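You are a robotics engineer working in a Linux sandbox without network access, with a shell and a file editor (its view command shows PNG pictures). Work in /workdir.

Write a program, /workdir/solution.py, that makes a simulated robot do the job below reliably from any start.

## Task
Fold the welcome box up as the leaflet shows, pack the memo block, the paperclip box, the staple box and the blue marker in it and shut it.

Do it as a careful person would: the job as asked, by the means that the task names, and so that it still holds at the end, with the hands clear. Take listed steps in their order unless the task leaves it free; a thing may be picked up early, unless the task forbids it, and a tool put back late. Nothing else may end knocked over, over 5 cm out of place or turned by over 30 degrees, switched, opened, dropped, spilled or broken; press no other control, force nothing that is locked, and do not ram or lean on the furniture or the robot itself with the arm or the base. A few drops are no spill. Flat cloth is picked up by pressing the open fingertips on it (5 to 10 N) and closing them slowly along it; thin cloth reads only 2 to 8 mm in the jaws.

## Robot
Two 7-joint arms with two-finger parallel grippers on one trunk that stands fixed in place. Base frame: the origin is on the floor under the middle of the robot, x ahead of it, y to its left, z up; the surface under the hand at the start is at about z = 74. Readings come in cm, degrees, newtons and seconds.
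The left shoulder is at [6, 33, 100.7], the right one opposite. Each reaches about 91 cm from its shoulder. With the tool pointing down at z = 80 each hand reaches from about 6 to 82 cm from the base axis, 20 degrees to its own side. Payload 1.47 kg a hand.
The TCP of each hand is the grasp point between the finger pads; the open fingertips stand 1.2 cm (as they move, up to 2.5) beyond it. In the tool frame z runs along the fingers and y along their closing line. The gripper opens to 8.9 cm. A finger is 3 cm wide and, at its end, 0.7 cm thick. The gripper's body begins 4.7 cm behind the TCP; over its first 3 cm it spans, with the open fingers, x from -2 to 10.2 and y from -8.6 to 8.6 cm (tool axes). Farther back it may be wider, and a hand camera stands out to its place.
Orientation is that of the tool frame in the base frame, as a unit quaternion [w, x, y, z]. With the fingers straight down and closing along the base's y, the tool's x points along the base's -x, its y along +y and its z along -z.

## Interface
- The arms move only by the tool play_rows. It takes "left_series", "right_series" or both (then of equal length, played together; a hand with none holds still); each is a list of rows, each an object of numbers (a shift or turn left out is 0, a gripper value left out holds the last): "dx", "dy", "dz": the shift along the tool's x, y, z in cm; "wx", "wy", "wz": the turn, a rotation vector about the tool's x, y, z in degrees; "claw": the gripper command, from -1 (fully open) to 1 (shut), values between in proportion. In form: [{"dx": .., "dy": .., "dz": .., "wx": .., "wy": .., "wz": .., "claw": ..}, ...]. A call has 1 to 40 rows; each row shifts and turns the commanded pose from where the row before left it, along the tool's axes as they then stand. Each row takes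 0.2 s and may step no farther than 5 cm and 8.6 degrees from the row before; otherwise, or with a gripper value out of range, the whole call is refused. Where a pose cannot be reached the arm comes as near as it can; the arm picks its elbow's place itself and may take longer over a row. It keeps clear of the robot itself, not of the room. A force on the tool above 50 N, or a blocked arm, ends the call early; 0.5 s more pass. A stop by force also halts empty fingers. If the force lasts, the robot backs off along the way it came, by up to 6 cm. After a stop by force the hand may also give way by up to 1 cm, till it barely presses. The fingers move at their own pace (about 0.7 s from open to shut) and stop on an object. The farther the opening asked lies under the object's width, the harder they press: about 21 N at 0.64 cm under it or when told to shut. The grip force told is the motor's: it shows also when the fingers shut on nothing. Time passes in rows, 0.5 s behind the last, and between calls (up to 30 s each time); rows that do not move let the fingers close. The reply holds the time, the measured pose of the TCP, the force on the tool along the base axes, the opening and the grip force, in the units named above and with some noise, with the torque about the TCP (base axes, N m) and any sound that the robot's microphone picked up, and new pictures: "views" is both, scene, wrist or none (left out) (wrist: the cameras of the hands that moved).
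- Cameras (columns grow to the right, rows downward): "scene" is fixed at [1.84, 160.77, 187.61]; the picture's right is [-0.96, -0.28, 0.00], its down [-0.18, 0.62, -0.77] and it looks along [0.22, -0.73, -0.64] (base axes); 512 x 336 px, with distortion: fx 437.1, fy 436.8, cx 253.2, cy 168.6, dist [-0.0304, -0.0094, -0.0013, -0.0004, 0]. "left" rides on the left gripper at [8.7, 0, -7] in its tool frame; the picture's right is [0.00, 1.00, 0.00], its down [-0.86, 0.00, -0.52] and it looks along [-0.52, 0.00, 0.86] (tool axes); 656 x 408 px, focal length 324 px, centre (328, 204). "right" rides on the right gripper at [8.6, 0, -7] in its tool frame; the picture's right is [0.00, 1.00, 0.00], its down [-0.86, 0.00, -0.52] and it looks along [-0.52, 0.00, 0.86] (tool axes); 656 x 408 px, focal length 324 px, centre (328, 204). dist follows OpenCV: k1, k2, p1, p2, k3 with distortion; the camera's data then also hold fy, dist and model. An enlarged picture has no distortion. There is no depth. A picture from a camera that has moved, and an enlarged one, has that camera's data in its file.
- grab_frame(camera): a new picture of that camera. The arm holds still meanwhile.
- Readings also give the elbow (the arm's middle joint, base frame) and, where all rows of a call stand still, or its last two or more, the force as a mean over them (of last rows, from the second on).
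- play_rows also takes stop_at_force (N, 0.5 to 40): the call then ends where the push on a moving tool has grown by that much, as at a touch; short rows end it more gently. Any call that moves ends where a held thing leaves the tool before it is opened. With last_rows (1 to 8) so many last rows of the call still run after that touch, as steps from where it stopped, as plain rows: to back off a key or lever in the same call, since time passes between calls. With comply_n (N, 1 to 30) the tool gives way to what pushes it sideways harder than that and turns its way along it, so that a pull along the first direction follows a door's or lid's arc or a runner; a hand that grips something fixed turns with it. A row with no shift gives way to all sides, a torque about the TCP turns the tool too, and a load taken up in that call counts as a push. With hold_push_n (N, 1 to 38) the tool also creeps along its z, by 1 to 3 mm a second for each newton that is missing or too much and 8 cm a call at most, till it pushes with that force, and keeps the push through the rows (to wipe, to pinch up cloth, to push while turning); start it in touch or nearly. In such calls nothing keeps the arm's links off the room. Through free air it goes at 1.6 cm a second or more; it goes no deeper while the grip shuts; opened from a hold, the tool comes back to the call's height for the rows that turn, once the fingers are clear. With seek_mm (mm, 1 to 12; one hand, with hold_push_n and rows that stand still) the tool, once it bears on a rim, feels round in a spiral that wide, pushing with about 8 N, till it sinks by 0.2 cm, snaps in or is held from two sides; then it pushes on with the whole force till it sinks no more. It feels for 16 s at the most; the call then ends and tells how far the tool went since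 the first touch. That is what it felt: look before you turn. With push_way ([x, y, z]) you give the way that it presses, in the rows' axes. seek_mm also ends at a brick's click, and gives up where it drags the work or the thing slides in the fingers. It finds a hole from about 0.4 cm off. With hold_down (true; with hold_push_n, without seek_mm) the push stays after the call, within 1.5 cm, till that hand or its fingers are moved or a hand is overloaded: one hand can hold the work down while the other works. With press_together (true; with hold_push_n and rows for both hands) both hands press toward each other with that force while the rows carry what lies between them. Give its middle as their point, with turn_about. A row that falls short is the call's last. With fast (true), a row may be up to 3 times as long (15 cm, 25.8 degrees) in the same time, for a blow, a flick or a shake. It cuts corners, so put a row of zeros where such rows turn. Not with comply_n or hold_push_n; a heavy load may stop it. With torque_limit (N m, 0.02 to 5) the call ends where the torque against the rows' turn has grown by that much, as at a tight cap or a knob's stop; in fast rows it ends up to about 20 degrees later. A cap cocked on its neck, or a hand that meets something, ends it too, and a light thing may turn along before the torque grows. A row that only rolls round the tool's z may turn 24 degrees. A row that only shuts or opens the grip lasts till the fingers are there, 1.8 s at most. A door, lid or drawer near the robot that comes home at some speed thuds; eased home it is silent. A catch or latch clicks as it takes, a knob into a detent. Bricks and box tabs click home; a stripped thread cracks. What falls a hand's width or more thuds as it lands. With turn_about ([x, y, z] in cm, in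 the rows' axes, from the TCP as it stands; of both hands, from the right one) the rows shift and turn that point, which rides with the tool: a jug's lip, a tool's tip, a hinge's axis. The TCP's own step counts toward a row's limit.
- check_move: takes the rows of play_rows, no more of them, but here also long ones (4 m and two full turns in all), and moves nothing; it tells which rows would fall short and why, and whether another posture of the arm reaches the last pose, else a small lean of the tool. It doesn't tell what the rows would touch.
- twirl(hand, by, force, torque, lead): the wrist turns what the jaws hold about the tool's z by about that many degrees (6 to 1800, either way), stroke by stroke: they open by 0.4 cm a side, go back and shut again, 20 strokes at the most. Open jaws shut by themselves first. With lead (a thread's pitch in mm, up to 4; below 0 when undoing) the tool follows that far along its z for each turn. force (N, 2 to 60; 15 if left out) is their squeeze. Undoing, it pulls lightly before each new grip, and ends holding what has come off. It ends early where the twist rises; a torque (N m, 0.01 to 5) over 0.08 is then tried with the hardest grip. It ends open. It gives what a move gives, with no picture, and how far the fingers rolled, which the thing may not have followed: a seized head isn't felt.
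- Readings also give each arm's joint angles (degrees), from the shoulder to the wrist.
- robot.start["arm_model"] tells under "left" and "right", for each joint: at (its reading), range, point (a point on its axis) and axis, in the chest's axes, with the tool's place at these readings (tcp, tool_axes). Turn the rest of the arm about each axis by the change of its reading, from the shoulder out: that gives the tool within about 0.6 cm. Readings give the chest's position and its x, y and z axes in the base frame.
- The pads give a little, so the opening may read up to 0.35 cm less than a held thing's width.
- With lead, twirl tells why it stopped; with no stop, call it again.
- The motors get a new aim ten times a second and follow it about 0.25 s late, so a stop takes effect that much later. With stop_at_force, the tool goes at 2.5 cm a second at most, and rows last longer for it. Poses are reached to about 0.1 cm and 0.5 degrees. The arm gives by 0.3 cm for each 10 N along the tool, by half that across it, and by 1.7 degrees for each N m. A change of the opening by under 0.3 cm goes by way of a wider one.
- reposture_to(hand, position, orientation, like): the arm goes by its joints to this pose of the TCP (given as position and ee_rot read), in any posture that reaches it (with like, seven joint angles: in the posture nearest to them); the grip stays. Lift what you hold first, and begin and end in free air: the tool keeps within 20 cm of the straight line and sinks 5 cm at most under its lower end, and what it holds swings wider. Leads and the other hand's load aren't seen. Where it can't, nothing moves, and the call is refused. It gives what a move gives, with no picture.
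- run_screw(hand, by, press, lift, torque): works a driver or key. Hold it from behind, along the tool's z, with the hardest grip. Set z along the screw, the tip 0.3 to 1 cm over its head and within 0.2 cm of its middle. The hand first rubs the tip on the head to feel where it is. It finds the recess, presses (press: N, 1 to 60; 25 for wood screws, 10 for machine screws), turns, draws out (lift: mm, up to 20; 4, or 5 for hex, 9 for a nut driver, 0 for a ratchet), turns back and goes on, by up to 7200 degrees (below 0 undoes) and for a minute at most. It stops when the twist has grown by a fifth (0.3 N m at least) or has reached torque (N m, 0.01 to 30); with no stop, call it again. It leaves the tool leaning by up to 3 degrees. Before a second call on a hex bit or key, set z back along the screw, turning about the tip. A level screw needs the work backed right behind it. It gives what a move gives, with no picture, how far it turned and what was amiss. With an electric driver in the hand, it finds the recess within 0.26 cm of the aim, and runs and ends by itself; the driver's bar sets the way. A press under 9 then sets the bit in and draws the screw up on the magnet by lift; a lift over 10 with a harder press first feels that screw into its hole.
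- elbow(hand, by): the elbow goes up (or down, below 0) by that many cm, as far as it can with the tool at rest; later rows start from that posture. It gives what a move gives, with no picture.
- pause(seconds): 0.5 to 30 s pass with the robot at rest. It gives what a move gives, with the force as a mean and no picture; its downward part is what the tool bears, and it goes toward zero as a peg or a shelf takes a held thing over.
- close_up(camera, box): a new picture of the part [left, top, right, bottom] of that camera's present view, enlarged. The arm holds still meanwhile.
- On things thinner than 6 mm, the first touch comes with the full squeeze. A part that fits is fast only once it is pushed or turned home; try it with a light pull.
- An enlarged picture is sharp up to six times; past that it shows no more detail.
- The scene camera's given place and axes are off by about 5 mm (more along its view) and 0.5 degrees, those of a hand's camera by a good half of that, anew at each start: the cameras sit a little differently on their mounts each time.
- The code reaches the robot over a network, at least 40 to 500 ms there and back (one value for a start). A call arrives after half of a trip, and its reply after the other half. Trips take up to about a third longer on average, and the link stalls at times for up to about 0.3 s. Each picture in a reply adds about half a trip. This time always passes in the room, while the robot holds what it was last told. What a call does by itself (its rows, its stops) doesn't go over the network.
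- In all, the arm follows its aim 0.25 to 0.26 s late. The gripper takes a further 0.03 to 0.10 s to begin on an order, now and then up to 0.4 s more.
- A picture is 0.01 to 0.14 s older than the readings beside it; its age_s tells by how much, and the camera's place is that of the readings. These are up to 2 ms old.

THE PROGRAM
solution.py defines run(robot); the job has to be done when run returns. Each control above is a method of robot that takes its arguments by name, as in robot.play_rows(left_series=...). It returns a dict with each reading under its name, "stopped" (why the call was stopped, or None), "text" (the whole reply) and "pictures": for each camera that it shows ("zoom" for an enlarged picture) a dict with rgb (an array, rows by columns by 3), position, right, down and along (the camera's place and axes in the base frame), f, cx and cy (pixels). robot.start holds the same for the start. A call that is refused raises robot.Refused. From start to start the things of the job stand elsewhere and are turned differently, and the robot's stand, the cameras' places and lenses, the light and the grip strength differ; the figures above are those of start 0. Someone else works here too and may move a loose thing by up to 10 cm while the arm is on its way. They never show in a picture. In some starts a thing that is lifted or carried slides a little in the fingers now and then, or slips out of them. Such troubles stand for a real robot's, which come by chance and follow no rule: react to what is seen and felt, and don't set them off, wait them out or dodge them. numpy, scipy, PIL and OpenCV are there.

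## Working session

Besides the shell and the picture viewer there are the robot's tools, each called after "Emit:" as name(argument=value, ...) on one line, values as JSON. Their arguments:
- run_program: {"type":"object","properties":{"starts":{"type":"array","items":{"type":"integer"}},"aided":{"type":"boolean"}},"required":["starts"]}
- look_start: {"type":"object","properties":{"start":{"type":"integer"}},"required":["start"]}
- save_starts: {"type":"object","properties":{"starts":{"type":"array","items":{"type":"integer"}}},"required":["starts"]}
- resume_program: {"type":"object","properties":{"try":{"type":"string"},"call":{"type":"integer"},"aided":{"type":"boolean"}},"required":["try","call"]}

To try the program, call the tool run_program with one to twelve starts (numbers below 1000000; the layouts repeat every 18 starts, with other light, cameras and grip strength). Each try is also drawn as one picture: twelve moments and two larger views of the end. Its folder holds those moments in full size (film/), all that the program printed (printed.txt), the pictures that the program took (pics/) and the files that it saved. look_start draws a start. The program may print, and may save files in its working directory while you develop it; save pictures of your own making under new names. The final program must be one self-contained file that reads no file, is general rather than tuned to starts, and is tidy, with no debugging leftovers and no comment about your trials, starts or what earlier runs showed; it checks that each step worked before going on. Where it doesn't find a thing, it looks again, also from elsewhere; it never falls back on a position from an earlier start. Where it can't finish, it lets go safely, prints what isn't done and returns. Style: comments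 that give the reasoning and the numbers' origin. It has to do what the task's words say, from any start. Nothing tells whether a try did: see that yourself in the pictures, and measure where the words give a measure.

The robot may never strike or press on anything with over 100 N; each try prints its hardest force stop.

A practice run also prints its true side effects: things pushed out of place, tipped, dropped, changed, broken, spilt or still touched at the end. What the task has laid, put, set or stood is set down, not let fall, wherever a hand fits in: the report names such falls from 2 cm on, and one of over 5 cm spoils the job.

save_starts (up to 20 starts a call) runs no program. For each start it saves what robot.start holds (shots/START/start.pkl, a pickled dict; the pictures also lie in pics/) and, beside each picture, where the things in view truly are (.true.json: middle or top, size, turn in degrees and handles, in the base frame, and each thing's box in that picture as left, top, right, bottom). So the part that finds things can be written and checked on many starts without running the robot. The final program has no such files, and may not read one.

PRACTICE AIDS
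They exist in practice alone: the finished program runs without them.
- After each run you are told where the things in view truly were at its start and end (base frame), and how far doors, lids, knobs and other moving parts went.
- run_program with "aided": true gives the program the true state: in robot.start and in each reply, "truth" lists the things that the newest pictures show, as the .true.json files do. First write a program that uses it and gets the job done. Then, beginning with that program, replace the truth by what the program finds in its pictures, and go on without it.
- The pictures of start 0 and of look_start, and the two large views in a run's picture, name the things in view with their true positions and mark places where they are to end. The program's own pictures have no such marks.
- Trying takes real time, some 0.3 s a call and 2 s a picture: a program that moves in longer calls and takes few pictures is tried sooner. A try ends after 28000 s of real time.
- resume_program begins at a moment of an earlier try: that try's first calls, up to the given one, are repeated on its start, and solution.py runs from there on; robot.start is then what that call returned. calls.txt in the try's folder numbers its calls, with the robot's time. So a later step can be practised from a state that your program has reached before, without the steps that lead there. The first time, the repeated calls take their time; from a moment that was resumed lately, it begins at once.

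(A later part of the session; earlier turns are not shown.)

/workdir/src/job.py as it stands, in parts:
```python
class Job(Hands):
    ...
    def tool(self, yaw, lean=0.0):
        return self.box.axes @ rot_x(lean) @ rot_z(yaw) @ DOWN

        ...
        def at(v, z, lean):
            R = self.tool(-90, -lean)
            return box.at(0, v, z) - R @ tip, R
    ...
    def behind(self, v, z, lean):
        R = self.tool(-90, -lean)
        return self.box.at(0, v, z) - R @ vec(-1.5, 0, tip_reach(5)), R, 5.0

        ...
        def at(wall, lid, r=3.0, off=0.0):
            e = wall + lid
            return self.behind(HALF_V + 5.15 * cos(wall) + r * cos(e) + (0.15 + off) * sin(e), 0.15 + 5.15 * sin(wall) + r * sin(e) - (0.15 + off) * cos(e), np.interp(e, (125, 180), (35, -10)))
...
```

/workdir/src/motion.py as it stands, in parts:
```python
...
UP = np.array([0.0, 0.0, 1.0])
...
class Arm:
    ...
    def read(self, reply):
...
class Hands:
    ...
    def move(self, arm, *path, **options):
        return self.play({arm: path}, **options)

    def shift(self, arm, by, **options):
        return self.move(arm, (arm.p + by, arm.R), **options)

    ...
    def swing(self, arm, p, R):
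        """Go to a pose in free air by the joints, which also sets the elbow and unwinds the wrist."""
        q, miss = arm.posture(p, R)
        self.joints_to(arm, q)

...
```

```bash
cd /workdir && cat mk.sh o.sh && cat src/motion.py
```

```text
#!/bin/bash
# mk.sh STAGE : dev build
cd /workdir; (cat src/motion.py src/blank.py src/dev.py; echo "STAGE=${1:-0}"; cat src/job.py) > solution.py; python3 -c "import ast;ast.parse(open('/workdir/solution.py').read())"
cat $(ls -d runs/*|tail -1)/out.txt | sed -E 's/(IW|WT|NFE|FFE|FW)=(99|81|82|90) //g'; date
import re

import cv2
import numpy as np
from scipy.optimize import least_squares
from scipy.spatial.transform import Rotation

# ---------------------------------------------------------------- geometry helpers

DOWN = np.diag([-1.0, 1.0, -1.0])   # fingers down, camera on the side of -x
UP = np.array([0.0, 0.0, 1.0])


class Failed(Exception):
    """A step didn't work and can't be put right."""


def vec(*a):
    return np.array(a, float)


def unit(a):
    return np.asarray(a, float) / np.linalg.norm(a)


def rot(axis, degrees):
    return Rotation.from_rotvec(unit(axis) * np.radians(degrees)).as_matrix()


def rot_x(degrees):
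    return rot((1, 0, 0), degrees)


def rot_y(degrees):
    return rot((0, 1, 0), degrees)


def rot_z(degrees):
    return rot((0, 0, 1), degrees)


def turn_between(R0, R1):
    """Rotation vector (degrees, in R0's axes) that takes R0 to R1."""
    return np.degrees(Rotation.from_matrix(R0.T @ R1).as_rotvec())


def turned(R, rotvec):
    return R @ Rotation.from_rotvec(np.radians(rotvec)).as_matrix()


def from_quat(q):
    return Rotation.from_quat([q[1], q[2], q[3], q[0]]).as_matrix()


def to_quat(R):
    x, y, z, w = Rotation.from_matrix(R).as_quat()
    return [float(w), float(x), float(y), float(z)]


def sin(degrees):
    return np.sin(np.radians(degrees))


def cos(degrees):
    return np.cos(np.radians(degrees))


def wrap(degrees):
    return (degrees + 180.0) % 360.0 - 180.0


# ---------------------------------------------------------------- the arms

OPEN = 8.9


def tip_reach(width):
    """How far the fingertips stand beyond the TCP at this opening.

    Each finger rides on a 5.5 cm crank; touching the table gives 1.24 cm open and 2.46 cm shut.
    """
    return np.sqrt(5.5 ** 2 - (width / 2 - 0.9) ** 2) - 2.965


def claw_for(width):
    return float(np.clip(1.0 - 2.0 * width / OPEN, -1.0, 1.0))


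class Arm:
    """One arm: its kinematics, and the pose that it was last told (rows are relative to that)."""

    def __init__(self, name, start):
        self.name = name
        model = start["arm_model"][name]
        chest, axes = np.array(start["chest position"]), np.array(start["chest axes"]).T
        self.at = np.array(model["at"])
        self.limits = np.array(model["range"])
        self.points = chest + np.array(model["point"]) @ axes.T
        self.axes = np.array([unit(axes @ a) for a in model["axis"]])
        self.tcp0 = chest + axes @ model["tcp"]
        self.R0 = Rotation.from_matrix(axes @ np.array(model["tool_axes"]).T).as_matrix()
        self.shoulder = self.points[0]
        self.opening = OPEN
        self.read(start)

    def read(self, reply):
        n = self.name
        self.pos, self.ori = np.array(reply[n + "_position"]), from_quat(reply[n + "_ee_rot"])
        self.force = np.array(reply.get(n + "_mean force", reply[n + "_force"]))
        self.width = reply[n + "_width"]
        self.joints = np.array(reply[n + "_joint angles"])
        # Rows count from the commanded pose, which force control and stops shift unseen. It is
        # the measured pose less the arm's give: 0.03 cm/N along the tool, half of that across it.
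        self.p, self.R = self.pos - self.ori @ (vec(0.015, 0.015, 0.03) * (self.ori.T @ self.force)), self.ori

    def forward(self, q):
        """TCP, tool axes, and a point and the axis of each joint, at joint angles q."""
        R, t = np.eye(3), np.zeros(3)
        points, axes = [], []
        turns = Rotation.from_rotvec(self.axes * np.radians(q - self.at)[:, None]).as_matrix()
        for point, axis, turn in zip(self.points, self.axes, turns):
            points.append(R @ point + t)
            axes.append(R @ axis)
            t = t + R @ (point - turn @ point)
            R = R @ turn
        return R @ self.tcp0 + t, R @ self.R0, np.array(points), np.array(axes)

    def solve(self, p, R, seed):
        """Joint angles for a pose, drawn toward the seed, and the miss that is left (cm)."""
        q = np.array(seed, float)
        lo, hi = self.limits[:, 0] + 4, self.limits[:, 1] - 4
        for i in range(60):
            tcp, ori, points, axes = self.forward(q)
            # 20 cm of position error weigh as much as one radian.
            miss = np.r_[(p - tcp) / 20, Rotation.from_matrix(R @ ori.T).as_rotvec()]
            if i > 12 and np.linalg.norm(miss) < 1e-3:
                break
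            J = np.vstack([np.cross(axes, tcp - points).T / 20, axes.T])
            inverse = J.T @ np.linalg.inv(J @ J.T + 1e-3 * np.eye(6))
            step = inverse @ miss
            if i < 12:
                step += (np.eye(7) - inverse @ J) @ np.radians(seed - q) * 0.3
            q = np.clip(q + np.degrees(step) / max(1.0, np.abs(step).max() / 0.4), lo, hi)
        return q, 20 * np.linalg.norm(miss)

    def posture(self, p, R):
        """An elbow-up posture for a pose, with the wrist roll as far from its stops as it can be."""
        side = 1 if self.name == "left" else -1
        wrist = p - 24.7 * R[:, 2] - self.shoulder
        bearing = np.degrees(np.arctan2(wrist[1], wrist[0]))
        yaw = np.degrees(np.arctan2(-R[0, 1], R[1, 1]))
        best = None
        for shift in (0, 120, -120):
            roll = np.clip(wrap(side * (yaw - bearing - 180) + shift), -150, 150)
            seed = vec(-side * bearing, 5, 0, 115, 0, 60, roll)
            q, miss = self.solve(p, R, seed)
            cost = 100 * miss + np.abs(q - seed)[[0, 2, 4]].sum() + 3 * max(0, abs(q[6]) - 140)
            if best is None or cost < best[0]:
                best = cost, q, miss
            if miss < 0.05 and cost < 80:
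                break
        return best[1], best[2]


class Hands:
    """Moves both arms along paths given in the base frame."""

    def __init__(self, robot):
        self.robot = robot
        self.left, self.right = Arm("left", robot.start), Arm("right", robot.start)
        self.reply = robot.start

    def take(self, reply):
        self.reply = reply
        self.left.read(reply)
        self.right.read(reply)
        return reply

    @staticmethod
    def steps(arm, path, step, turn):
        """Cut a path of (TCP, axes[, opening]) into poses one row apart."""
        poses, p0, R0, w0 = [], arm.p, arm.R, arm.opening
        for p1, R1, *rest in path:
            w1 = rest[0] if rest else w0
            rotvec = turn_between(R0, R1)
            n = int(max(1, np.ceil(np.linalg.norm(p1 - p0) / step - 1e-6), np.ceil(np.linalg.norm(rotvec) / turn - 1e-6)))
            for s in np.arange(1, n + 1) / n:
                poses.append((p0 + (p1 - p0) * s, turned(R0, rotvec * s), w0 + (w1 - w0) * s))
            p0, R0, w0 = p1, R1, w1
        return poses

    @staticmethod
    def rows(arm, poses):
        rows, p0, R0, w0 = [], arm.p, arm.R, arm.opening
        for p, R, w in poses:
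            row = dict(zip(("dx", "dy", "dz", "wx", "wy", "wz"), map(float, np.r_[R0.T @ (p - p0), turn_between(R0, R)])))
            if w != w0:
                row["claw"] = claw_for(w)
            rows.append(row)
            p0, R0, w0 = p, R, w
        return rows

    def play(self, paths, step=4.0, turn=8.0, push=None, carrying=False, **options):
        """Play {arm: path} together, pressing with the force vector `push` if given.

        Returns why it was stopped, or None.
        """
        poses = {arm: self.steps(arm, path, step, turn) for arm, path in paths.items()}
        count = max(map(len, poses.values()))
        for series in poses.values():
            series += [series[-1]] * (count - len(series))
        first = 0
        while first < count:
            part = {arm: series[first:first + 40] for arm, series in poses.items()}
            if push is not None:
                options.update(hold_push_n=float(np.linalg.norm(push)),
                               push_way=[float(a) for a in next(iter(paths)).R.T @ unit(push)])
            why = self.take(self.robot.play_rows(
                **{arm.name + "_series": self.rows(arm, series) for arm, series in part.items()}, **options))["stopped"]
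            row = re.search(r"row (\d+)", why or "")
            done = int(row.group(1)) if row else 40
            for arm, series in part.items():
                arm.opening = series[:done][-1][2]
            # Card that touches both fingers counts as held, so letting off it ends a call too.
            if why and (carrying or "held thing left" not in why):
                return why
            if why:
                for arm, series in poses.items():
                    series[first + done:] = self.steps(arm, series[first + done:] or series[-1:], step, turn)
                count = max(map(len, poses.values()))
                for series in poses.values():
                    series += [series[-1]] * (count - len(series))
            first += done
        return None

    def move(self, arm, *path, **options):
        return self.play({arm: path}, **options)

    def shift(self, arm, by, **options):
        return self.move(arm, (arm.p + by, arm.R), **options)

    def grip(self, arm, opening):
        return self.move(arm, (arm.p, arm.R, opening), (arm.p, arm.R))

    def rest(self, seconds=0.5):
        return self.take(self.robot.pause(seconds=seconds))

    def swing(self, arm, p, R):
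        """Go to a pose in free air by the joints, which also sets the elbow and unwinds the wrist."""
        q, miss = arm.posture(p, R)
        self.joints_to(arm, q)

    def joints_to(self, arm, q, depth=0):
        p, R = arm.forward(q)[:2]
        try:
            self.take(self.robot.reposture_to(hand=arm.name, position=[float(a) for a in p], orientation=to_quat(R),
                                              like=[float(a) for a in q]))
        except self.robot.Refused:
            if depth > 2:
                raise Failed("no way")
            middle = (arm.joints + q) / 2
            P('  refused', arm.joints, q, arm.forward(middle)[0])
            self.joints_to(arm, middle, depth + 1)
            self.joints_to(arm, q, depth + 1)
```

```bash
cd /workdir && cat src/blank.py src/dev.py src/job.py
```

```text
# ---------------------------------------------------------------- the blank
# Measured on the flat blank, in cm. The origin is on the table under the middle of the base, u
# points away from the robot and v to its left, where the lid is. Creases lie at half the thickness.

CARD = 0.3
HALF_U, HALF_V = 9.65, 9.15     # the base, from crease to crease
WALL = 5.05                     # a wall, from its crease to its edge
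EAR_V = 8.85                    # the ears' creases
INNER_END, LID_START, LID_END, FLAP_END = 19.75, 14.3, 31.63, 35.9
WING_U = 9.2


def mirrored(half):
    """An outline from its half at u > 0."""
    return half + [(-u, v) for u, v in half[::-1]]


def make_panels():
    """name: (parent, a point of the crease, the way from the crease to the edge, outline)."""
    panels = {
        "base": (None, (0, 0), (0, 0), mirrored([(9.65, -9.15), (9.65, 9.15)])),
        "front wall": ("base", (0, -9.15), (0, -1), mirrored([(9.65, -14.2), (9.65, -9.15)])),
        "wall top": ("front wall", (0, -14.2), (0, -1), mirrored([(9.2, -14.9), (9.2, -14.2)])),
        "inner wall": ("wall top", (0, -14.9), (0, -1), mirrored([(9.0, -19.75), (9.2, -14.9)])),
        "back wall": ("base", (0, 9.15), (0, 1), mirrored([(9.65, 9.15), (9.65, 14.3)])),
        "lid": ("back wall", (0, 14.3), (0, 1), mirrored([(9.2, 14.3), (9.2, 31.63)])),
        "flap": ("lid", (0, 31.63), (0, 1), mirrored([(8.7, 31.63), (7.5, 35.9)])),
    }
    for side, s in (("near", -1), ("far", 1)):
        def placed(outline, t=1):
            return [(s * u, t * v) for u, v in outline][::s * t]
        panels[side + " side"] = ("base", (s * 9.65, 0), (s, 0),
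                                  placed([(9.65, -8.85), (14.7, -8.85), (14.7, 8.85), (9.65, 8.85)]))
        panels[side + " wing"] = ("lid", (s * 9.2, 23), (s, 0),
                                  placed([(9.2, 15.0), (11.7, 16.6), (13.4, 19.7), (13.4, 29.4), (9.2, 30.9)]))
        for end, t in (("front", -1), ("back", 1)):
            panels[f"{side} {end} ear"] = (side + " side", (s * 12.2, t * 8.85), (0, t),
                                           placed([(10.0, 8.85), (14.5, 8.85), (14.5, 13.2), (13.0, 14.7), (10.0, 14.7)], t))
    return panels


PANELS = make_panels()


class Box:
    """Where the box lies and how far each crease is folded (degrees)."""

    def __init__(self, centre, yaw):
        self.centre, self.yaw = np.array(centre, float), yaw
        self.angle = {name: 0.0 for name in PANELS}

    @property
    def axes(self):
        return rot_z(self.yaw)

    def at(self, u, v, z=0.0):
        return self.centre + self.axes @ vec(u, v, z)

    def local(self, p):
        return (p - self.centre) @ self.axes

    def frame(self, name):
        """Turn and shift that take a point of the flat panel to the base frame."""
        parent, (u, v), out, _ = PANELS[name]
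        if parent is None:
            return self.axes, self.centre
        R, t = self.frame(parent)
        hinge, fold = vec(u, v, CARD / 2), rot(np.cross(vec(*out, 0), UP), self.angle[name])
        return R @ fold, t + R @ (hinge - fold @ hinge)

# ---- dev only
import pickle
TN={'left side':'near side','right side':'far side','lid flap':'flap','left lid wing':'near wing','right lid wing':'far wing','left front ear':'near front ear','left back ear':'near back ear','right front ear':'far front ear','right back ear':'far back ear'}
class Spy:
    def __init__(s,robot):
        s._r=robot; s.start=robot.start; s.Refused=robot.Refused; s.log=[]; s.n=0; s.tag=''; s.truth={}; s.fresh={}
        s._see(robot.start)
        if 'arm_model' not in s.start:
            P('no arm model', list(s.start)); s.start=dict(pickle.load(open('/workdir/shots/0/start.pkl','rb')),**s.start)
    def _see(s,r):
        if r.get('pictures'):
            s.fresh={}
            for t in r.get('truth') or []:
                n=t['name'].replace('welcome box ',''); n=TN.get(n,n); s.truth[n]=t; s.fresh[n]=t
    def __getattr__(s,name):
        f=getattr(s._r,name)
        def g(**kw):
            r=f(**kw); s.n+=1; s._see(r)
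            s.log.append(dict(n=s.n,name=name,tag=s.tag,kw=kw,r=r))
            if r.get('stopped') and 'stop_at_force' not in kw: P('   !',s.n,r['stopped'][:150])
            for w in ('click','thud','short'):
                if w in r['text']: P('   *',s.n,r['text'][max(0,r['text'].index(w)-60):][:160].replace('\n',' '))
            return r
        return g
    def save(s): pickle.dump(s.log,open('log.pkl','wb'))
def angles(spy):
    sh=lambda n:''.join(w[0] for w in n.split()).upper() if ' ' in n else n
    T=spy.fresh
    return ' '.join(f"{sh(n)}={t['now']:.0f}" for n,t in T.items() if 'now' in t and abs(t['now'])>0.5)+''.join(f" box{t['centre']},{t['yaw']},{t['tilt']}" for n,t in T.items() if n=='welcome box')
def true_box(spy,box=None):
    t=spy.truth['welcome box']
    b=box or Box((0,0,74),0)
    b.centre=vec(*t['centre'][:2],74); b.yaw=t['yaw']
    for n,t in spy.truth.items():
        if n in PANELS and 'now' in t: b.angle[n]=t['now']
    return b
_out=open('out.txt','w')
def P(*a): print(*a,file=_out,flush=True)
np.set_printoptions(suppress=True,precision=2,linewidth=200)

class Job(Hands):
    def __init__(self, robot):
        super().__init__(robot)
        for c in ('scene','right','left'):
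            if 'welcome box' not in robot.truth: robot.grab_frame(camera=c)
        self.box = true_box(robot)

    def look(self, arm, tag=''):
        self.robot.grab_frame(camera=arm if isinstance(arm,str) else arm.name)
        arm=self.left if isinstance(arm,str) else arm
        true_box(self.robot, self.box)
        P(self.robot.n, tag, angles(self.robot), 'tcp', self.box.local(arm.pos), 'F', np.round(self.box.axes.T @ arm.force, 1))

    def tool(self, yaw, lean=0.0):
        return self.box.axes @ rot_x(lean) @ rot_z(yaw) @ DOWN

    def over(self, arm, p, R, opening, above=7.0, short=0.0, **options):
        """Rise, cross over and come down to `short` above a pose."""
        z = p[2] + above
        self.move(arm, (vec(*arm.p[:2], max(arm.p[2], z)), arm.R), (vec(*p[:2], z), R, opening), (p + short * UP, R), **options)

    def press(self, arm, force, rows, **options):
        self.move(arm, *[(arm.p, arm.R)] * rows, push=force, **options)

    def hold(self, arm, u, v, force=30.0, lean=25.0, opening=6.0, against=(0, 0, 0)):
        s = 1 if arm is self.right else -1
        R = self.tool(s * 90, s * lean)
        self.over(arm, self.box.at(u, v, CARD) - R @ vec(1.5, 0, tip_reach(opening)), R, opening, short=0.5)
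        self.press(arm, -force * UP, 12, hold_down=True)
        self.brace(arm, force, against)

    def brace(self, arm, force, against):
        for _ in range(2):
            off = (arm.force - against) * vec(1, 1, 0)
            if np.linalg.norm(off) < 2:
                break
            p = arm.p + 0.08 * off
            self.move(arm, (p, arm.R), *[(p, arm.R)] * 2, push=-force * UP, hold_down=True)
        P('  brace', self.box.axes.T @ arm.force)

    def raise_panel(self, arm, edge, inward, R0, length, opening, force, until):
        """Returns crease, tip, pose function"""
        x = 1.5 * np.sign(inward @ R0[:, 0])
        y = (opening / 2 + 0.3) * np.sign(np.cross(UP, inward) @ R0[:, 1])
        a, b = vec(x, -y, tip_reach(opening)), vec(x, y, tip_reach(opening))
        tip = (a + b) / 2
        R = rot_z(5) @ R0
        self.over(arm, edge + R0 @ vec(0, -y, 0) - 0.7 * inward - R @ a, R, opening, short=0.4)
        for _ in range(4):
            self.press(arm, -4 * UP, 5)
            if arm.force[2] > 2.5:
                break
        table = arm.pos[2]
        P('  table', table, arm.force)
        self.move(arm, *[(arm.pos + 0.05 * UP + 0.4 * inward, R)] * 7, push=9 * inward)
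        P('  contact', arm.pos[2] - table, self.box.axes.T @ arm.force)
        p = vec(*arm.p[:2], table + 0.05)
        path = [(p, R)]
        roll = np.degrees(0.98 / (opening + 0.6))
        for pivot, axis, angle, rows in ((b, inward, -roll, 6), (a, UP, -11, 6), (b, inward, roll, 3), (b, UP, 6, 3)):
            for _ in range(rows):
                turn = rot(axis, angle / rows)
                p, R = p + R @ pivot - turn @ R @ pivot, turn @ R
                path.append((p, R))
        self.move(arm, *path, push=9 * inward)
        crease = arm.pos + arm.ori @ tip + length * inward
        crease[2] = self.box.centre[2] + CARD / 2
        self.look(arm, 'lifted')

        def pose(angle, lean, reach=None):
            out, normal = -cos(angle) * inward + sin(angle) * UP, -sin(angle) * inward - cos(angle) * UP
            R = rot(np.cross(inward, UP), lean) @ R0
            p = crease + (reach or length) * out + CARD / 2 * normal
            if not reach:
                p += np.interp(angle, (35, 60), (0.7, 1.2)) * R[:, 2]
            return p - R @ tip, R
        ahead = (arm.p - arm.pos) @ inward * inward
        first = np.degrees(0.9 / length)
        angles = np.linspace(first, until, 14)
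        path = [pose(a, np.interp(length * sin(a), (0.9, 1.9), (0, 16))) for a in angles]
        self.move(arm, *[(p + ahead, R) for p, R in path], push=force * inward); self.look(arm, 'raised')
        return crease, tip, pose

    def fold_side(self, name):
        box, arm = self.box, self.left
        s = PANELS[name][2][0]
        inward = box.axes @ vec(-s, 0, 0)
        R0 = self.tool(90 - 90 * s)
        crease, tip, pose = self.raise_panel(arm, box.at(s * (HALF_U + WALL), 3.5), inward, R0, WALL, 6.0, 9, 46)
        path = [pose(a, 16) for a in (54, 61, 68)] + [pose(a, np.interp(a, (75, 100), (16, 0)), 3.9) for a in range(75, 146, 7)]
        self.move(arm, *path, pose(150, 0, 3.9))
        for _ in range(2):
            off = arm.pos + arm.ori @ tip - crease
            angle = np.degrees(np.arctan2(off[2], -off @ inward)) + 2.2
            self.shift(arm, 1.5 * (pose(147, 0, 3.9)[0] - pose(angle, 0, 3.9)[0]))
        self.rest(18); self.look(arm, f'held {angle:.0f}')
        self.move(arm, *[pose(a, 0, 3.9) for a in (135, 120, 105, 90)], (crease - 2.5 * inward + 4 * UP - R0 @ tip, R0))
        self.shift(arm, 6 * UP); self.look(arm, 'done')
        if box.angle[name] < 70: raise Failed(name)

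    def fold_flat(self, name, edge, inward, R0, length, target, opening=5.0):
        box, arm = self.box, self.left
        crease, tip, pose = self.raise_panel(arm, edge, inward, R0, length, opening, 10, 48)
        r = length - 1.0
        path = [pose(a, 16) for a in (54, 61, 68)] + [pose(a, np.interp(a, (75, 100), (16, 0)), r) for a in np.linspace(75, target, 13)]
        self.move(arm, *path)
        self.rest(8); self.look(arm, 'held')
        self.move(arm, *[pose(a, 0, r) for a in (150, 135, 120, 105, 90)], (crease - 2.5 * inward + r * UP - R0 @ tip, R0))
        self.shift(arm, 6 * UP); self.look(arm, 'done')
        if box.angle[name] < 70: raise Failed(name)

    def hold_front(self, force=20):
        R = self.tool(180, 20)
        self.over(self.right, self.box.at(0, -8.9, 5.35) - R @ vec(0, 0, tip_reach(0)), R, 0.0, short=0.5)
        self.press(self.right, -force * UP, 10, hold_down=True)

    def drag(self, by):
        box, arm = self.box, self.right
        self.over(arm, box.at(-HALF_U - 0.3, -2, 4.5), self.tool(90, 15), 4.0)
        self.grip(arm, 0)
        self.shift(arm, box.axes @ by, step=1)
        self.grip(arm, 4)
        self.shift(arm, 5 * UP)

    def fold_ear(self, arm, su, sv, lean=25):
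        box, wide = self.box, 7.0
        R = self.tool(-90 * sv, -lean * sv)
        inner = np.sign(-su * box.axes[:, 0] @ R[:, 1])

        def corner(u, v, opening):
            """The leading corner of the inner finger's pad, from the ear's crease (outward positive)."""
            p = box.at(su * (HALF_U + 0.2 + u), sv * (EAR_V + v), 3.2)
            return p - R @ vec(-1.5, inner * opening / 2, tip_reach(opening)), R, opening

        def pose(angle, opening):
            thick = np.interp(angle, (60, 90), (0.9, 0))
            return corner(-4.0 * sin(angle) + 0.15 * cos(angle) + thick, 4.0 * cos(angle) + 0.15 * sin(angle), opening)
        self.over(arm, *corner(4.0, 3.5, 0.0), above=5)
        self.move(arm, *[pose(a, np.interp(a, (0, 50), (0, wide))) for a in range(0, 141, 10)])
        end = 1.75
        self.move(arm, *[corner(0.15 - end, -4.0, end)] * 4, step=0.5)
        self.rest(2); self.look(arm, f'squeezed {arm.width}')
        self.grip(arm, wide)
        self.move(arm, corner(-0.25 - wide, -4.0, wide), step=0.7); self.look(arm, 'nudged')
        self.move(arm, corner(1.0 - wide, -4.0, wide), corner(1.0 - wide, -4.0, wide), step=0.7)
        self.shift(arm, 5 * UP); self.look(arm, 'ear done')

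    def raise_front(self):
        box, arm = self.box, self.right
        inward, R0 = box.axes[:, 1], self.tool(90)
        crease, tip, pose = self.raise_panel(arm, box.at(0, -INNER_END), inward, R0, 10.5, 4.5, 3.5, 45)
        self.move(arm, *[pose(a, 16) for a in (50, 55, 60, 65, 70)], *[pose(a, 16, 8.5) for a in (76, 82, 88, 94)]); self.look(arm, 'front up')
        self.rest(5)
        self.shift(arm, -10 * inward, step=1.5); self.look(arm, 'front free')

    def roll_front(self, yaw=180):
        box, arm = self.box, self.right
        inner = np.sign(box.axes[:, 1] @ self.tool(yaw)[:, 1])

        def corner(v, z, lean, opening):
            R = self.tool(yaw, lean)
            return box.at(0, v, z) - R @ vec(0, inner * opening / 2, tip_reach(opening)), R, opening
        self.move(arm, corner(-19, 15, 15, 0), corner(-19, 7, 15, 0))
        self.move(arm, corner(-15, 8, 15, 0), corner(-12, 9, 15, 0), corner(-9.6, 9.3, 15, 0), step=0.8); self.look(arm, 'upright')
        for a in (20, 40, 60, 75, 90, 105, 120, 135, 150, 165, 180):
            top = min(a, 90)
            hinge = vec(0, -HALF_V + 0.7 * sin(top), 5.2 + 0.7 * cos(top))
            p = hinge + 3.6 * vec(0, sin(a), cos(a)) + 0.15 * vec(0, -cos(a), sin(a))
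            lean = np.interp(a, (0, 90, 165), (15, 22, 0))
            v = p[1] - np.interp(a, (60, 90), (0.6, 0))
            opening = np.interp(a, (20, 60), (0, 6)) if a < 90 else (v + 9.3) * cos(lean) + np.interp(a, (90, 135), (1.2, 0))
            self.move(arm, corner(v, p[2], lean, opening), step=0.4, turn=3); self.look(arm, f'roll {a} w={arm.width}')
        self.grip(arm, 0); self.look(arm, f'squeezed {arm.width}')
        self.grip(arm, 4); self.shift(arm, 6 * UP); self.look(arm, 'rolled')

    def pinch_front(self):
        box, arm = self.box, self.right
        R = box.axes @ rot_y(-28) @ rot_z(180) @ DOWN
        self.over(arm, box.at(-3, -8.8, 0.7) - R @ vec(-1.5, 0, tip_reach(1.0)), R, 4.0, above=8)
        self.grip(arm, 0)

    def carry_box(self, centre, yaw):
        box, arm = self.box, self.right
        turn = rot_z(yaw - box.yaw)
        self.move(arm, (centre + turn @ (arm.p - box.centre), turn @ arm.R), step=1, turn=3)
        box.centre, box.yaw = centre, yaw

    def see(self, tag):
        names = ('back wall', 'lid', 'flap', 'near wing', 'far wing', 'near side', 'far side')
< truncated lines 302-316 >
...arm.pos), 'F', np.round(self.box.axes.T @ arm.force, 1))

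    def raise_lid(self):
        box, arm = self.box, self.left
        V = box.axes[:, 1]
        crease, tip, pose = self.raise_panel(arm, box.at(0, FLAP_END), -V, self.tool(-90), 26.6, 5.0, 4.5, 25)
        def at(v, z, lean):
            R = self.tool(-90, -lean)
            return box.at(0, v, z) - R @ tip, R
        self.move(arm, *[at(14.1 + 20.6 * cos(a), 1.4 + 20.6 * sin(a), np.interp(a, (55, 75), (16, 35))) for a in range(35, 76, 5)], step=2); self.see('lid up')
        if box.angle['lid'] < 20: raise Failed('lid')
        self.move(arm, at(15.6, 2.3, 35), step=2); self.see('down')
        self.move(arm, *[at(15.0, 2.0, 35)] * 6, push=-10 * V); self.see('pushed')
        ahead = (arm.p - arm.pos) @ V * V
        start = box.local(arm.pos + arm.ori @ tip) - vec(0, HALF_V, 0.15)
        r, a0 = np.linalg.norm(start[1:]), np.degrees(np.arctan2(start[2], start[1]))
        P('  r', r, a0)
        arc = lambda a, r=r: at(HALF_V + r * cos(a), 0.15 + r * sin(a), 35)
        for lo, hi in ((a0, 35), (35, 55)):
            self.move(arm, *[(p + ahead, R) for p, R in map(arc, np.linspace(lo, hi, 8))], push=-10 * V); self.see(f'arc {hi}')
        self.move(arm, arc(62), arc(70, 5.6), arc(78, 5.0), arc(87, 4.5), step=0.5); self.see('arc 87')
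        self.rest(5)
        self.move(arm, at(13, 4.5, 35), at(18, 6, 35), at(24, 20, 30), step=2); self.see('free')

    def behind(self, v, z, lean):
        R = self.tool(-90, -lean)
        return self.box.at(0, v, z) - R @ vec(-1.5, 0, tip_reach(5)), R, 5.0

    def wall_up(self):
        box, arm, at = self.box, self.left, self.behind
        V = box.axes[:, 1]
        self.move(arm, at(34, 12, 35), at(34, 3, 35)); self.move(arm, at(33, 2.1, 35), at(29.3, 2.1, 35), step=1)
        self.move(arm, *[at(14.3 + 15 * cos(a), 0.15 + 15 * sin(a), 35) for a in range(10, 76, 5)], step=2); self.see('lid up')
        self.move(arm, at(16.2, 5, 35), step=2); self.move(arm, at(15.4, 2.1, 35), step=0.5); self.see('down')
        self.move(arm, *[at(15.0, 2.0, 35)] * 6, push=-10 * V); self.see('pushed')
        ahead = (arm.p - arm.pos) @ V * V
        start = box.local(arm.pos + arm.ori @ vec(-1.5, 0, tip_reach(5))) - vec(0, HALF_V, 0.15)
        r, a0 = np.linalg.norm(start[1:]), np.degrees(np.arctan2(start[2], start[1]))
        arc = lambda a, r=r, lean=35: at(HALF_V + r * cos(a), 0.15 + r * sin(a), lean)
        self.move(arm, *[(p + ahead, R) for p, R, w in map(arc, np.linspace(a0, 50, 12))], push=-10 * V); self.see('arc 50')
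        self.move(arm, arc(47, 5.2), arc(45, 4.3), arc(55, 4.3), step=0.3); self.see('on wall')

    def shut(self):
        box, L, R = self.box, self.left, self.right
        V = box.axes[:, 1]
        arc = lambda a, r=4.3: self.behind(HALF_V + r * cos(a) + 0.15 * sin(a), 0.15 + r * sin(a) - 0.15 * cos(a), 35)
        self.move(L, arc(70), arc(85), step=0.5); self.see('85')
        self.move(L, arc(65), arc(45), arc(35), step=0.7); self.see('eased')
        self.grip(R, 4); self.shift(R, -9 * R.R[:, 2]); self.shift(R, -6 * V + 6 * UP)
        Rt = self.tool(-90, 50)
        stop = lambda v, z: (box.at(0, v, z) - Rt @ vec(1.5, 0, tip_reach(8)), Rt, 8.0)
        self.swing(R, *stop(-14, 20)[:2])
        self.move(R, stop(-11, 4.5), stop(-9.35, 4.5), step=1.5); self.see('stop')
        def at(wall, lid, r=3.0, off=0.0):
            e = wall + lid
            return self.behind(HALF_V + 5.15 * cos(wall) + r * cos(e) + (0.15 + off) * sin(e), 0.15 + 5.15 * sin(wall) + r * sin(e) - (0.15 + off) * cos(e), np.interp(e, (125, 180), (35, -10)))
        self.move(L, arc(55), arc(70), arc(87), step=0.5); self.see('wall')
        prev = (87, box.angle['lid'])
        self.move(L, at(87, prev[1], 0.3), at(*prev), step=0.5); self.see('on lid')
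        for st in ((88, 48), (88, 56), (88, 65), (88, 75), (89, 82), (90, 90)):
            self.move(L, *[at(*(np.array(prev) + (np.array(st) - prev) * k / 4)) for k in range(1, 5)], step=0.4, turn=4); self.see(st); prev = st
            self.robot.grab_frame(camera='right')
        self.shift(L, 3 * UP); self.see('let go')
        if box.angle['lid'] > 70:
            Rt = self.tool(-90)
            self.move(L, (box.at(0, 3, 16), Rt), (box.at(0, -5.5, 14), Rt)); self.move(L, (box.at(0, -5.5, 8.2), Rt), step=0.5)
            self.press(L, -15 * UP, 10); self.see('pressed')
            self.shift(L, 8 * UP); self.see('shut'); self.rest(10); self.see('10 s')
        self.shift(R, -3 * box.axes[:, 1] + 6 * UP); self.robot.grab_frame(camera='right')

    def wing_pose(self, s, fold, slant, back=0.0, opening=0.0):
        box, name = self.box, ('near wing', 'far wing')[s > 0]
        box.angle[name] = fold
        F, t = box.frame(name)
        z, x = vec(-s * sin(slant), -cos(slant), 0), vec(-s * cos(slant), sin(slant), 0)
        tip = vec(s * (WING_U + 2.3), 28.6, CARD / 2) - 1.5 * x
        return t + F @ (tip - (tip_reach(0.3) + back) * z), F @ np.c_[x, np.cross(z, x), z], opening

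    def swing_via(self, arm, poses):
        q, miss = arm.posture(*poses[0][:2])
        for p, R, *_ in poses:
            q, miss = arm.solve(p, R, q)
        P('  swing', q, miss)
        from_ = [float(a) for a in p]
        for attempt in range(2):
            try:
                return self.take(self.robot.reposture_to(hand=arm.name, position=from_, orientation=to_quat(R), like=[float(a) for a in q]))
            except self.robot.Refused as e:
                P('  refused', e)
                mid = (arm.joints + q) / 2
                self.swing_q(arm, mid)
        raise Failed('swing')

    def swing_q(self, arm, q):
        p, R = arm.forward(q)[:2]
        P('  via', self.box.local(p))
        self.take(self.robot.reposture_to(hand=arm.name, position=[float(a) for a in p], orientation=to_quat(R), like=[float(a) for a in q]))

    def lowered(self, share, start, to):
        self.box.angle['back wall'], self.box.angle['lid'] = start + (to - start) * share

    def fold_wing(self, s):
        box, arm = self.box, self.left
        W = lambda *a, **k: self.wing_pose(s, *a, **k)
        self.swing_via(arm, [W(60, 30), W(30, 20), W(0, 20, 10)])
        self.move(arm, W(0, 20, 10, 8), W(0, 20, 0, 8), step=2)
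        keep = dict(box.angle)
        self.grip(arm, 0); self.see(f'pinched {arm.width}'); box.angle.update(keep)
        self.move(arm, *[W(a, 20) for a in range(0, 101, 5)]); self.see(f'100 {arm.width}'); box.angle.update(keep)
        self.grip(arm, 0.8)
        self.move(arm, *[W(100, b, 0, 0.8) for b in range(20, 51, 5)]); self.see(f'slanted {arm.width}'); box.angle.update(keep)
        self.grip(arm, 0)
        for end in (140, 148):
            self.move(arm, *[W(a, 50) for a in np.linspace(100 if end == 140 else end - 6, end, 10 if end == 140 else 2)]); self.see(f'{end} {arm.width}'); box.angle.update(keep)
        self.rest(15)
        self.move(arm, *[W(a, 50) for a in np.linspace(148, 90, 10)])
        self.grip(arm, 2.5)
        self.move(arm, W(90, 45, 2, 2.5), W(90, 20, 10, 2.5), step=1.5); self.see('wing done')

    def flap_pose(self, fold, elevation=None, back=0.0, opening=0.0):
        box = self.box
        box.angle['flap'] = fold
        keep = dict(box.angle)
        if elevation is not None:
            drop = box.angle['back wall'] + box.angle['lid'] - elevation
            box.angle['back wall'] -= drop * 0.5
            box.angle['lid'] -= drop * 0.5
        F, t = box.frame('flap')
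        box.angle.update(keep)
        z, x = vec(0, -1, 0), vec(-1, 0, 0)
        return t + F @ (vec(0, LID_END + 1.8, CARD / 2) - (tip_reach(0.3) + back) * z), F @ np.c_[x, np.cross(z, x), z], opening

    def fold_flap(self):
        box, arm = self.box, self.left
        F = self.flap_pose
        e = box.angle['back wall'] + box.angle['lid']
        self.swing_via(arm, [F(0, None, 8)])
        self.move(arm, F(0, None, 8, 8), F(0, None, 0, 8), step=2)
        keep = dict(box.angle)
        self.grip(arm, 0); self.see(f'pinched {arm.width}'); box.angle.update(keep)
        e = box.angle['back wall'] + box.angle['lid']
        self.move(arm, *[F(a, np.interp(a, (0, 75), (e, 25))) for a in range(0, 126, 5)]); self.see('twisted'); box.angle.update(keep)
        self.rest(5)
        self.move(arm, *[F(a, np.interp(a, (70, 125), (62, 25))) for a in range(125, 69, -5)])
        self.grip(arm, 3)
        self.move(arm, F(70, 62, 7, 3)); self.see('flap free')
        self.shift(arm, 6 * UP)
        L, t = box.frame('lid')
        R = L @ np.c_[vec(-1, 0, 0), vec(0, 0, -1), vec(0, -1, 0)]
        def at(s, height):
            w = height + CARD
            return t + L @ vec(0, LID_END + s + tip_reach(w), w / 2), R, w
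        self.move(arm, at(8, 3), at(2.0, 3)); self.see('over flap')
        for a in (75, 90, 105, 120, 135):
            self.move(arm, at(3.3 * cos(a) + 0.15, 3.3 * sin(a)), step=0.4); self.see(f'press {a} {arm.width}')
        for w in (1.8, 1.2, 0.8):
            self.move(arm, at(-2.5, w), at(-2.5, w), step=0.4); self.see(f'squeeze {w} {arm.width}')
        self.rest(3)
        self.move(arm, at(-2.5, 6), at(-2.5, 6), at(5, 6)); self.see('flap done')

    def probe(self, force, split, name='flap'):
        box, arm = self.box, self.left
        inward, R0, opening, edge = -box.axes[:, 1], self.tool(-90), 5.0, box.at(0, FLAP_END)
        def st(tag):
            self.robot.grab_frame(camera='left'); f=self.robot.fresh.get(name)
            P('  ',self.robot.n, tag, 'z', f and f['centre'][2], f and f['now'], 'tcp', box.local(arm.pos), 'F', box.axes.T @ arm.force)
        x = 1.5 * np.sign(inward @ R0[:, 0])
        y = (opening / 2 + 0.3) * np.sign(np.cross(UP, inward) @ R0[:, 1])
        a, b = vec(x, -y, tip_reach(opening)), vec(x, y, tip_reach(opening))
        R = rot_z(5) @ R0
        self.move(arm, (arm.p - 2 * inward, arm.R), (edge + R0 @ vec(0, -y, 0) - 0.7 * inward - R @ a + 0.4 * UP, R, opening))
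        for _ in range(4):
            self.press(arm, -4 * UP, 5)
            if arm.force[2] > 2.5:
                break
        table = arm.pos[2]
        P('force', force, split); st('table')
        self.move(arm, *[(arm.pos + 0.03 * UP + 0.4 * inward, R)] * 7, push=force * inward); st('contact')
        p = arm.p.copy()
        p[2] = arm.p[2] + (table + 0.03 - arm.pos[2]) + 0.015 * arm.force[2]
        path = [(p, R)]
        roll = np.degrees(0.98 / (opening + 0.6))
        for pivot, axis, angle, rows in ((b, inward, -roll, 6), (a, UP, -11, 6), (b, inward, roll, 3), (b, UP, 6, 3)):
            for _ in range(rows):
                turn = rot(axis, angle / rows)
                p, R = p + R @ pivot - turn @ R @ pivot, turn @ R
                path.append((p, R))
            if split:
                self.move(arm, *path, push=force * inward); st(angle); path = []; p = arm.p.copy()
        if path:
            self.move(arm, *path, push=force * inward); st('all')
        self.move(arm, *[(arm.p + k * 0.3 * UP, arm.R) for k in range(1, 6)], push=force * inward); st('up 1.5')

def run(robot):
    robot=Spy(robot); j=Job(robot); L,R=j.left,j.right; box=j.box
    L.opening,R.opening=L.width,R.width
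    try:
      if STAGE<=0:
        j.swing(L,box.at(-12,14,24),j.tool(180))
        j.swing(R,box.at(0,-16,22),j.tool(90))
        j.hold(R,0,-6,36,against=box.axes@vec(5,0,0))
        j.look(L,'held')
        j.fold_side('near side')
        j.swing(L,box.at(8,16,24),j.tool(0))
        j.drag(vec(-4,2.5,0)); j.look(R,'dragged')
        j.hold(R,0,-6,36,against=box.axes@vec(-5,0,0))
        j.look(L,'held')
        j.fold_side('far side')
      if STAGE<=1:
        j.swing(L,box.at(8,14,20),j.tool(-90))
        j.fold_ear(L,1,1); j.fold_ear(L,-1,1)
        j.move(L,(box.at(0,14,18),L.R)); j.shift(R,10*UP); j.move(R,(box.at(0,-16,16),j.tool(90)))
        j.hold(L,0,3,20,lean=20); j.look(R,'held')
        j.fold_ear(R,1,-1); j.fold_ear(R,-1,-1)
      if STAGE<=2:
        j.raise_front()
      if STAGE==3 or STAGE<3:
        j.roll_front()
      if STAGE==3.5:
        Rt=j.tool(180)
        def c(w,z): return box.at(0,-9.3+w/2,z+tip_reach(w)),Rt,w
        j.move(R,c(3.1,1.2),c(3.1,0.45),step=0.3,turn=3); j.look(R,'low')
        for w in (2.6,2.2,1.8,1.4,1.0):
            j.move(R,c(w,0.45),c(w,0.45),step=0.15); j.look(R,f'w {w} {R.width}')
        j.grip(R,0); j.look(R,f'shut {R.width}')
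        j.shift(R,0.6*UP,step=0.15); j.look(R,f'up {R.width}')
        j.shift(R,-0.6*UP,step=0.15); j.look(R,f'down {R.width}')
        j.grip(R,4); j.shift(R,7*UP); j.look(R,'rolled'); j.rest(5); j.look(R,'5s')
      if STAGE==4:
        j.shift(L,10*UP); j.move(L,(box.at(0,14,18),j.tool(-90)))
        j.hold_front(); j.look(L,'top pressed')
        j.fold_ear(L,-1,1,0)
        j.swing(L,box.at(12,28,18),j.tool(0))
        j.shift(R,12*UP); j.move(R,(R.p,j.tool(90)))
        j.hold(R,0,17.5,36,against=box.axes@vec(-5,0,0)); j.look(L,'held')
        U,V=box.axes[:,0],box.axes[:,1]
        j.fold_flat('far wing',box.at(13.4,26),-U,j.tool(0),4.2,163)
        j.swing(L,box.at(-12,30,18),j.tool(180)); j.brace(R,36,5*U); j.look(L,'held')
        j.fold_flat('near wing',box.at(-13.4,26),U,j.tool(180),4.2,163)
        j.move(L,(box.at(0,38,14),j.tool(-90)))
        j.hold(R,0,21,36,against=-5*V); j.look(L,'held')
        j.fold_flat('flap',box.at(0,FLAP_END),-V,j.tool(-90),4.27,170)
        j.shift(R,12*UP); j.move(R,(box.at(0,-9,16),j.tool(180)))
        j.hold_front(25); j.look(L,'held')
        crease,tip,pose=j.raise_panel(L,box.at(0,LID_END+0.15),-V,j.tool(-90),22.5,5.0,3.5,20)
        for a in (30,45,60,75,90,100):
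            j.move(L,pose(a,30,20.5),step=1.5); j.look(L,a)
        j.move(L,*[pose(a,30,20.5) for a in (85,70,55)],step=1.5); j.look(L,'free')
      if STAGE==5:
        j.shift(R,10*UP); j.swing(R,box.at(-6,-12,16),j.tool(180))
        j.pinch_front(); j.carry_box(box.at(2,-7),8); j.press(R,-20*UP,10,hold_down=True); j.look(R,f'carried {R.width}')
        j.swing(L,box.at(0,36,14),j.tool(-90))
        j.raise_lid()
      if STAGE==5.5:
        j.raise_lid()
      if STAGE in (5,5.5,6):
        j.move(L,(box.at(0,32,34),j.tool(0,-20)))
        j.fold_wing(1)
        j.fold_wing(-1)
      if STAGE in (5,5.5,6,7):
        j.fold_flap()
      if STAGE==9:
        for f,sp in ((4.5,1),(8,1),(4.5,0),(8,0),(6,0)): j.probe(f,sp)
      if STAGE==7.5:
        j.see('start'); j.shift(L,4*UP)
        if 'lid' not in robot.fresh: box.angle['back wall'],box.angle['lid']=32,43
        j.fold_wing(-1)
        if 'lid' not in robot.fresh: box.angle['back wall'],box.angle['lid']=32,43
        j.fold_flap(); j.shut()
      if STAGE==8:
        j.see('start')
        j.shift(L,15*UP); j.shift(R,14*UP); j.swing(R,box.at(-6,-12,22),j.tool(180))
        j.pinch_front(); j.press(R,-20*UP,10,hold_down=True); j.see('pinched')
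        j.move(L,j.behind(34,22,35)); j.wall_up(); j.shut()
    except Failed as e: P('FAILED',e)
    finally: robot.save()
```

```bash
cd /workdir && python3 - <<'E'
import re
s=open('src/job.py').read()
s=s.replace("j.shift(L,15*UP); j.shift(R,14*UP); j.swing(R,box.at(-6,-12,22),j.tool(180))","j.shift(L,15*UP); j.move(L,j.behind(34,25,35)); j.shift(R,14*UP); j.swing(R,box.at(-6,-12,22),j.tool(180))")
open('src/job.py','w').write(s)
E
./mk.sh 8; grep -n "def see" -A16 src/job.py
```

```text
189:    def see(self, tag):
190-        names = ('back wall', 'lid', 'flap', 'near wing', 'far wing', 'near side', 'far side')
191-        keep = dict(self.box.angle)
192-        self.robot.grab_frame(camera='scene'); true_box(self.robot, self.box); F = self.robot.fresh
193-        for n in names:
194-            if n not in F: self.box.angle[n] = keep[n]
195-        if 'lid' in F:
196-            pv = self.box.local(vec(*F['lid']['pivot'])); self.box.angle['back wall'] = float(np.degrees(np.arctan2(pv[2] - 0.15, pv[1] - 9.15)))
197-        b = self.robot.truth['welcome box']; L = self.left
198-        P(self.robot.n, tag, ' '.join(f"{''.join(w[0] for w in n.split()).upper()}={self.box.angle[n]:.0f}{'' if n in F or (n == 'back wall' and 'lid' in F) else '?'}" for n in names),
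199-          b['centre'], b['yaw'], b['tilt'], 'tcp', self.box.local(L.pos), 'F', np.round(self.box.axes.T @ L.force, 1))
200-
201-    def look(self, arm, tag=''):
202-        self.robot.grab_frame(camera='scene' if isinstance(arm,str) else arm.name)
203-        arm=self.left if isinstance(arm,str) else arm
204-        true_box(self.robot, self.box)
205-        P(self.robot.n, tag, angles(self.robot), 'tcp', self.box.local(arm.pos), 'F', np.round(self.box.axes.T @ arm.force, 1))
```

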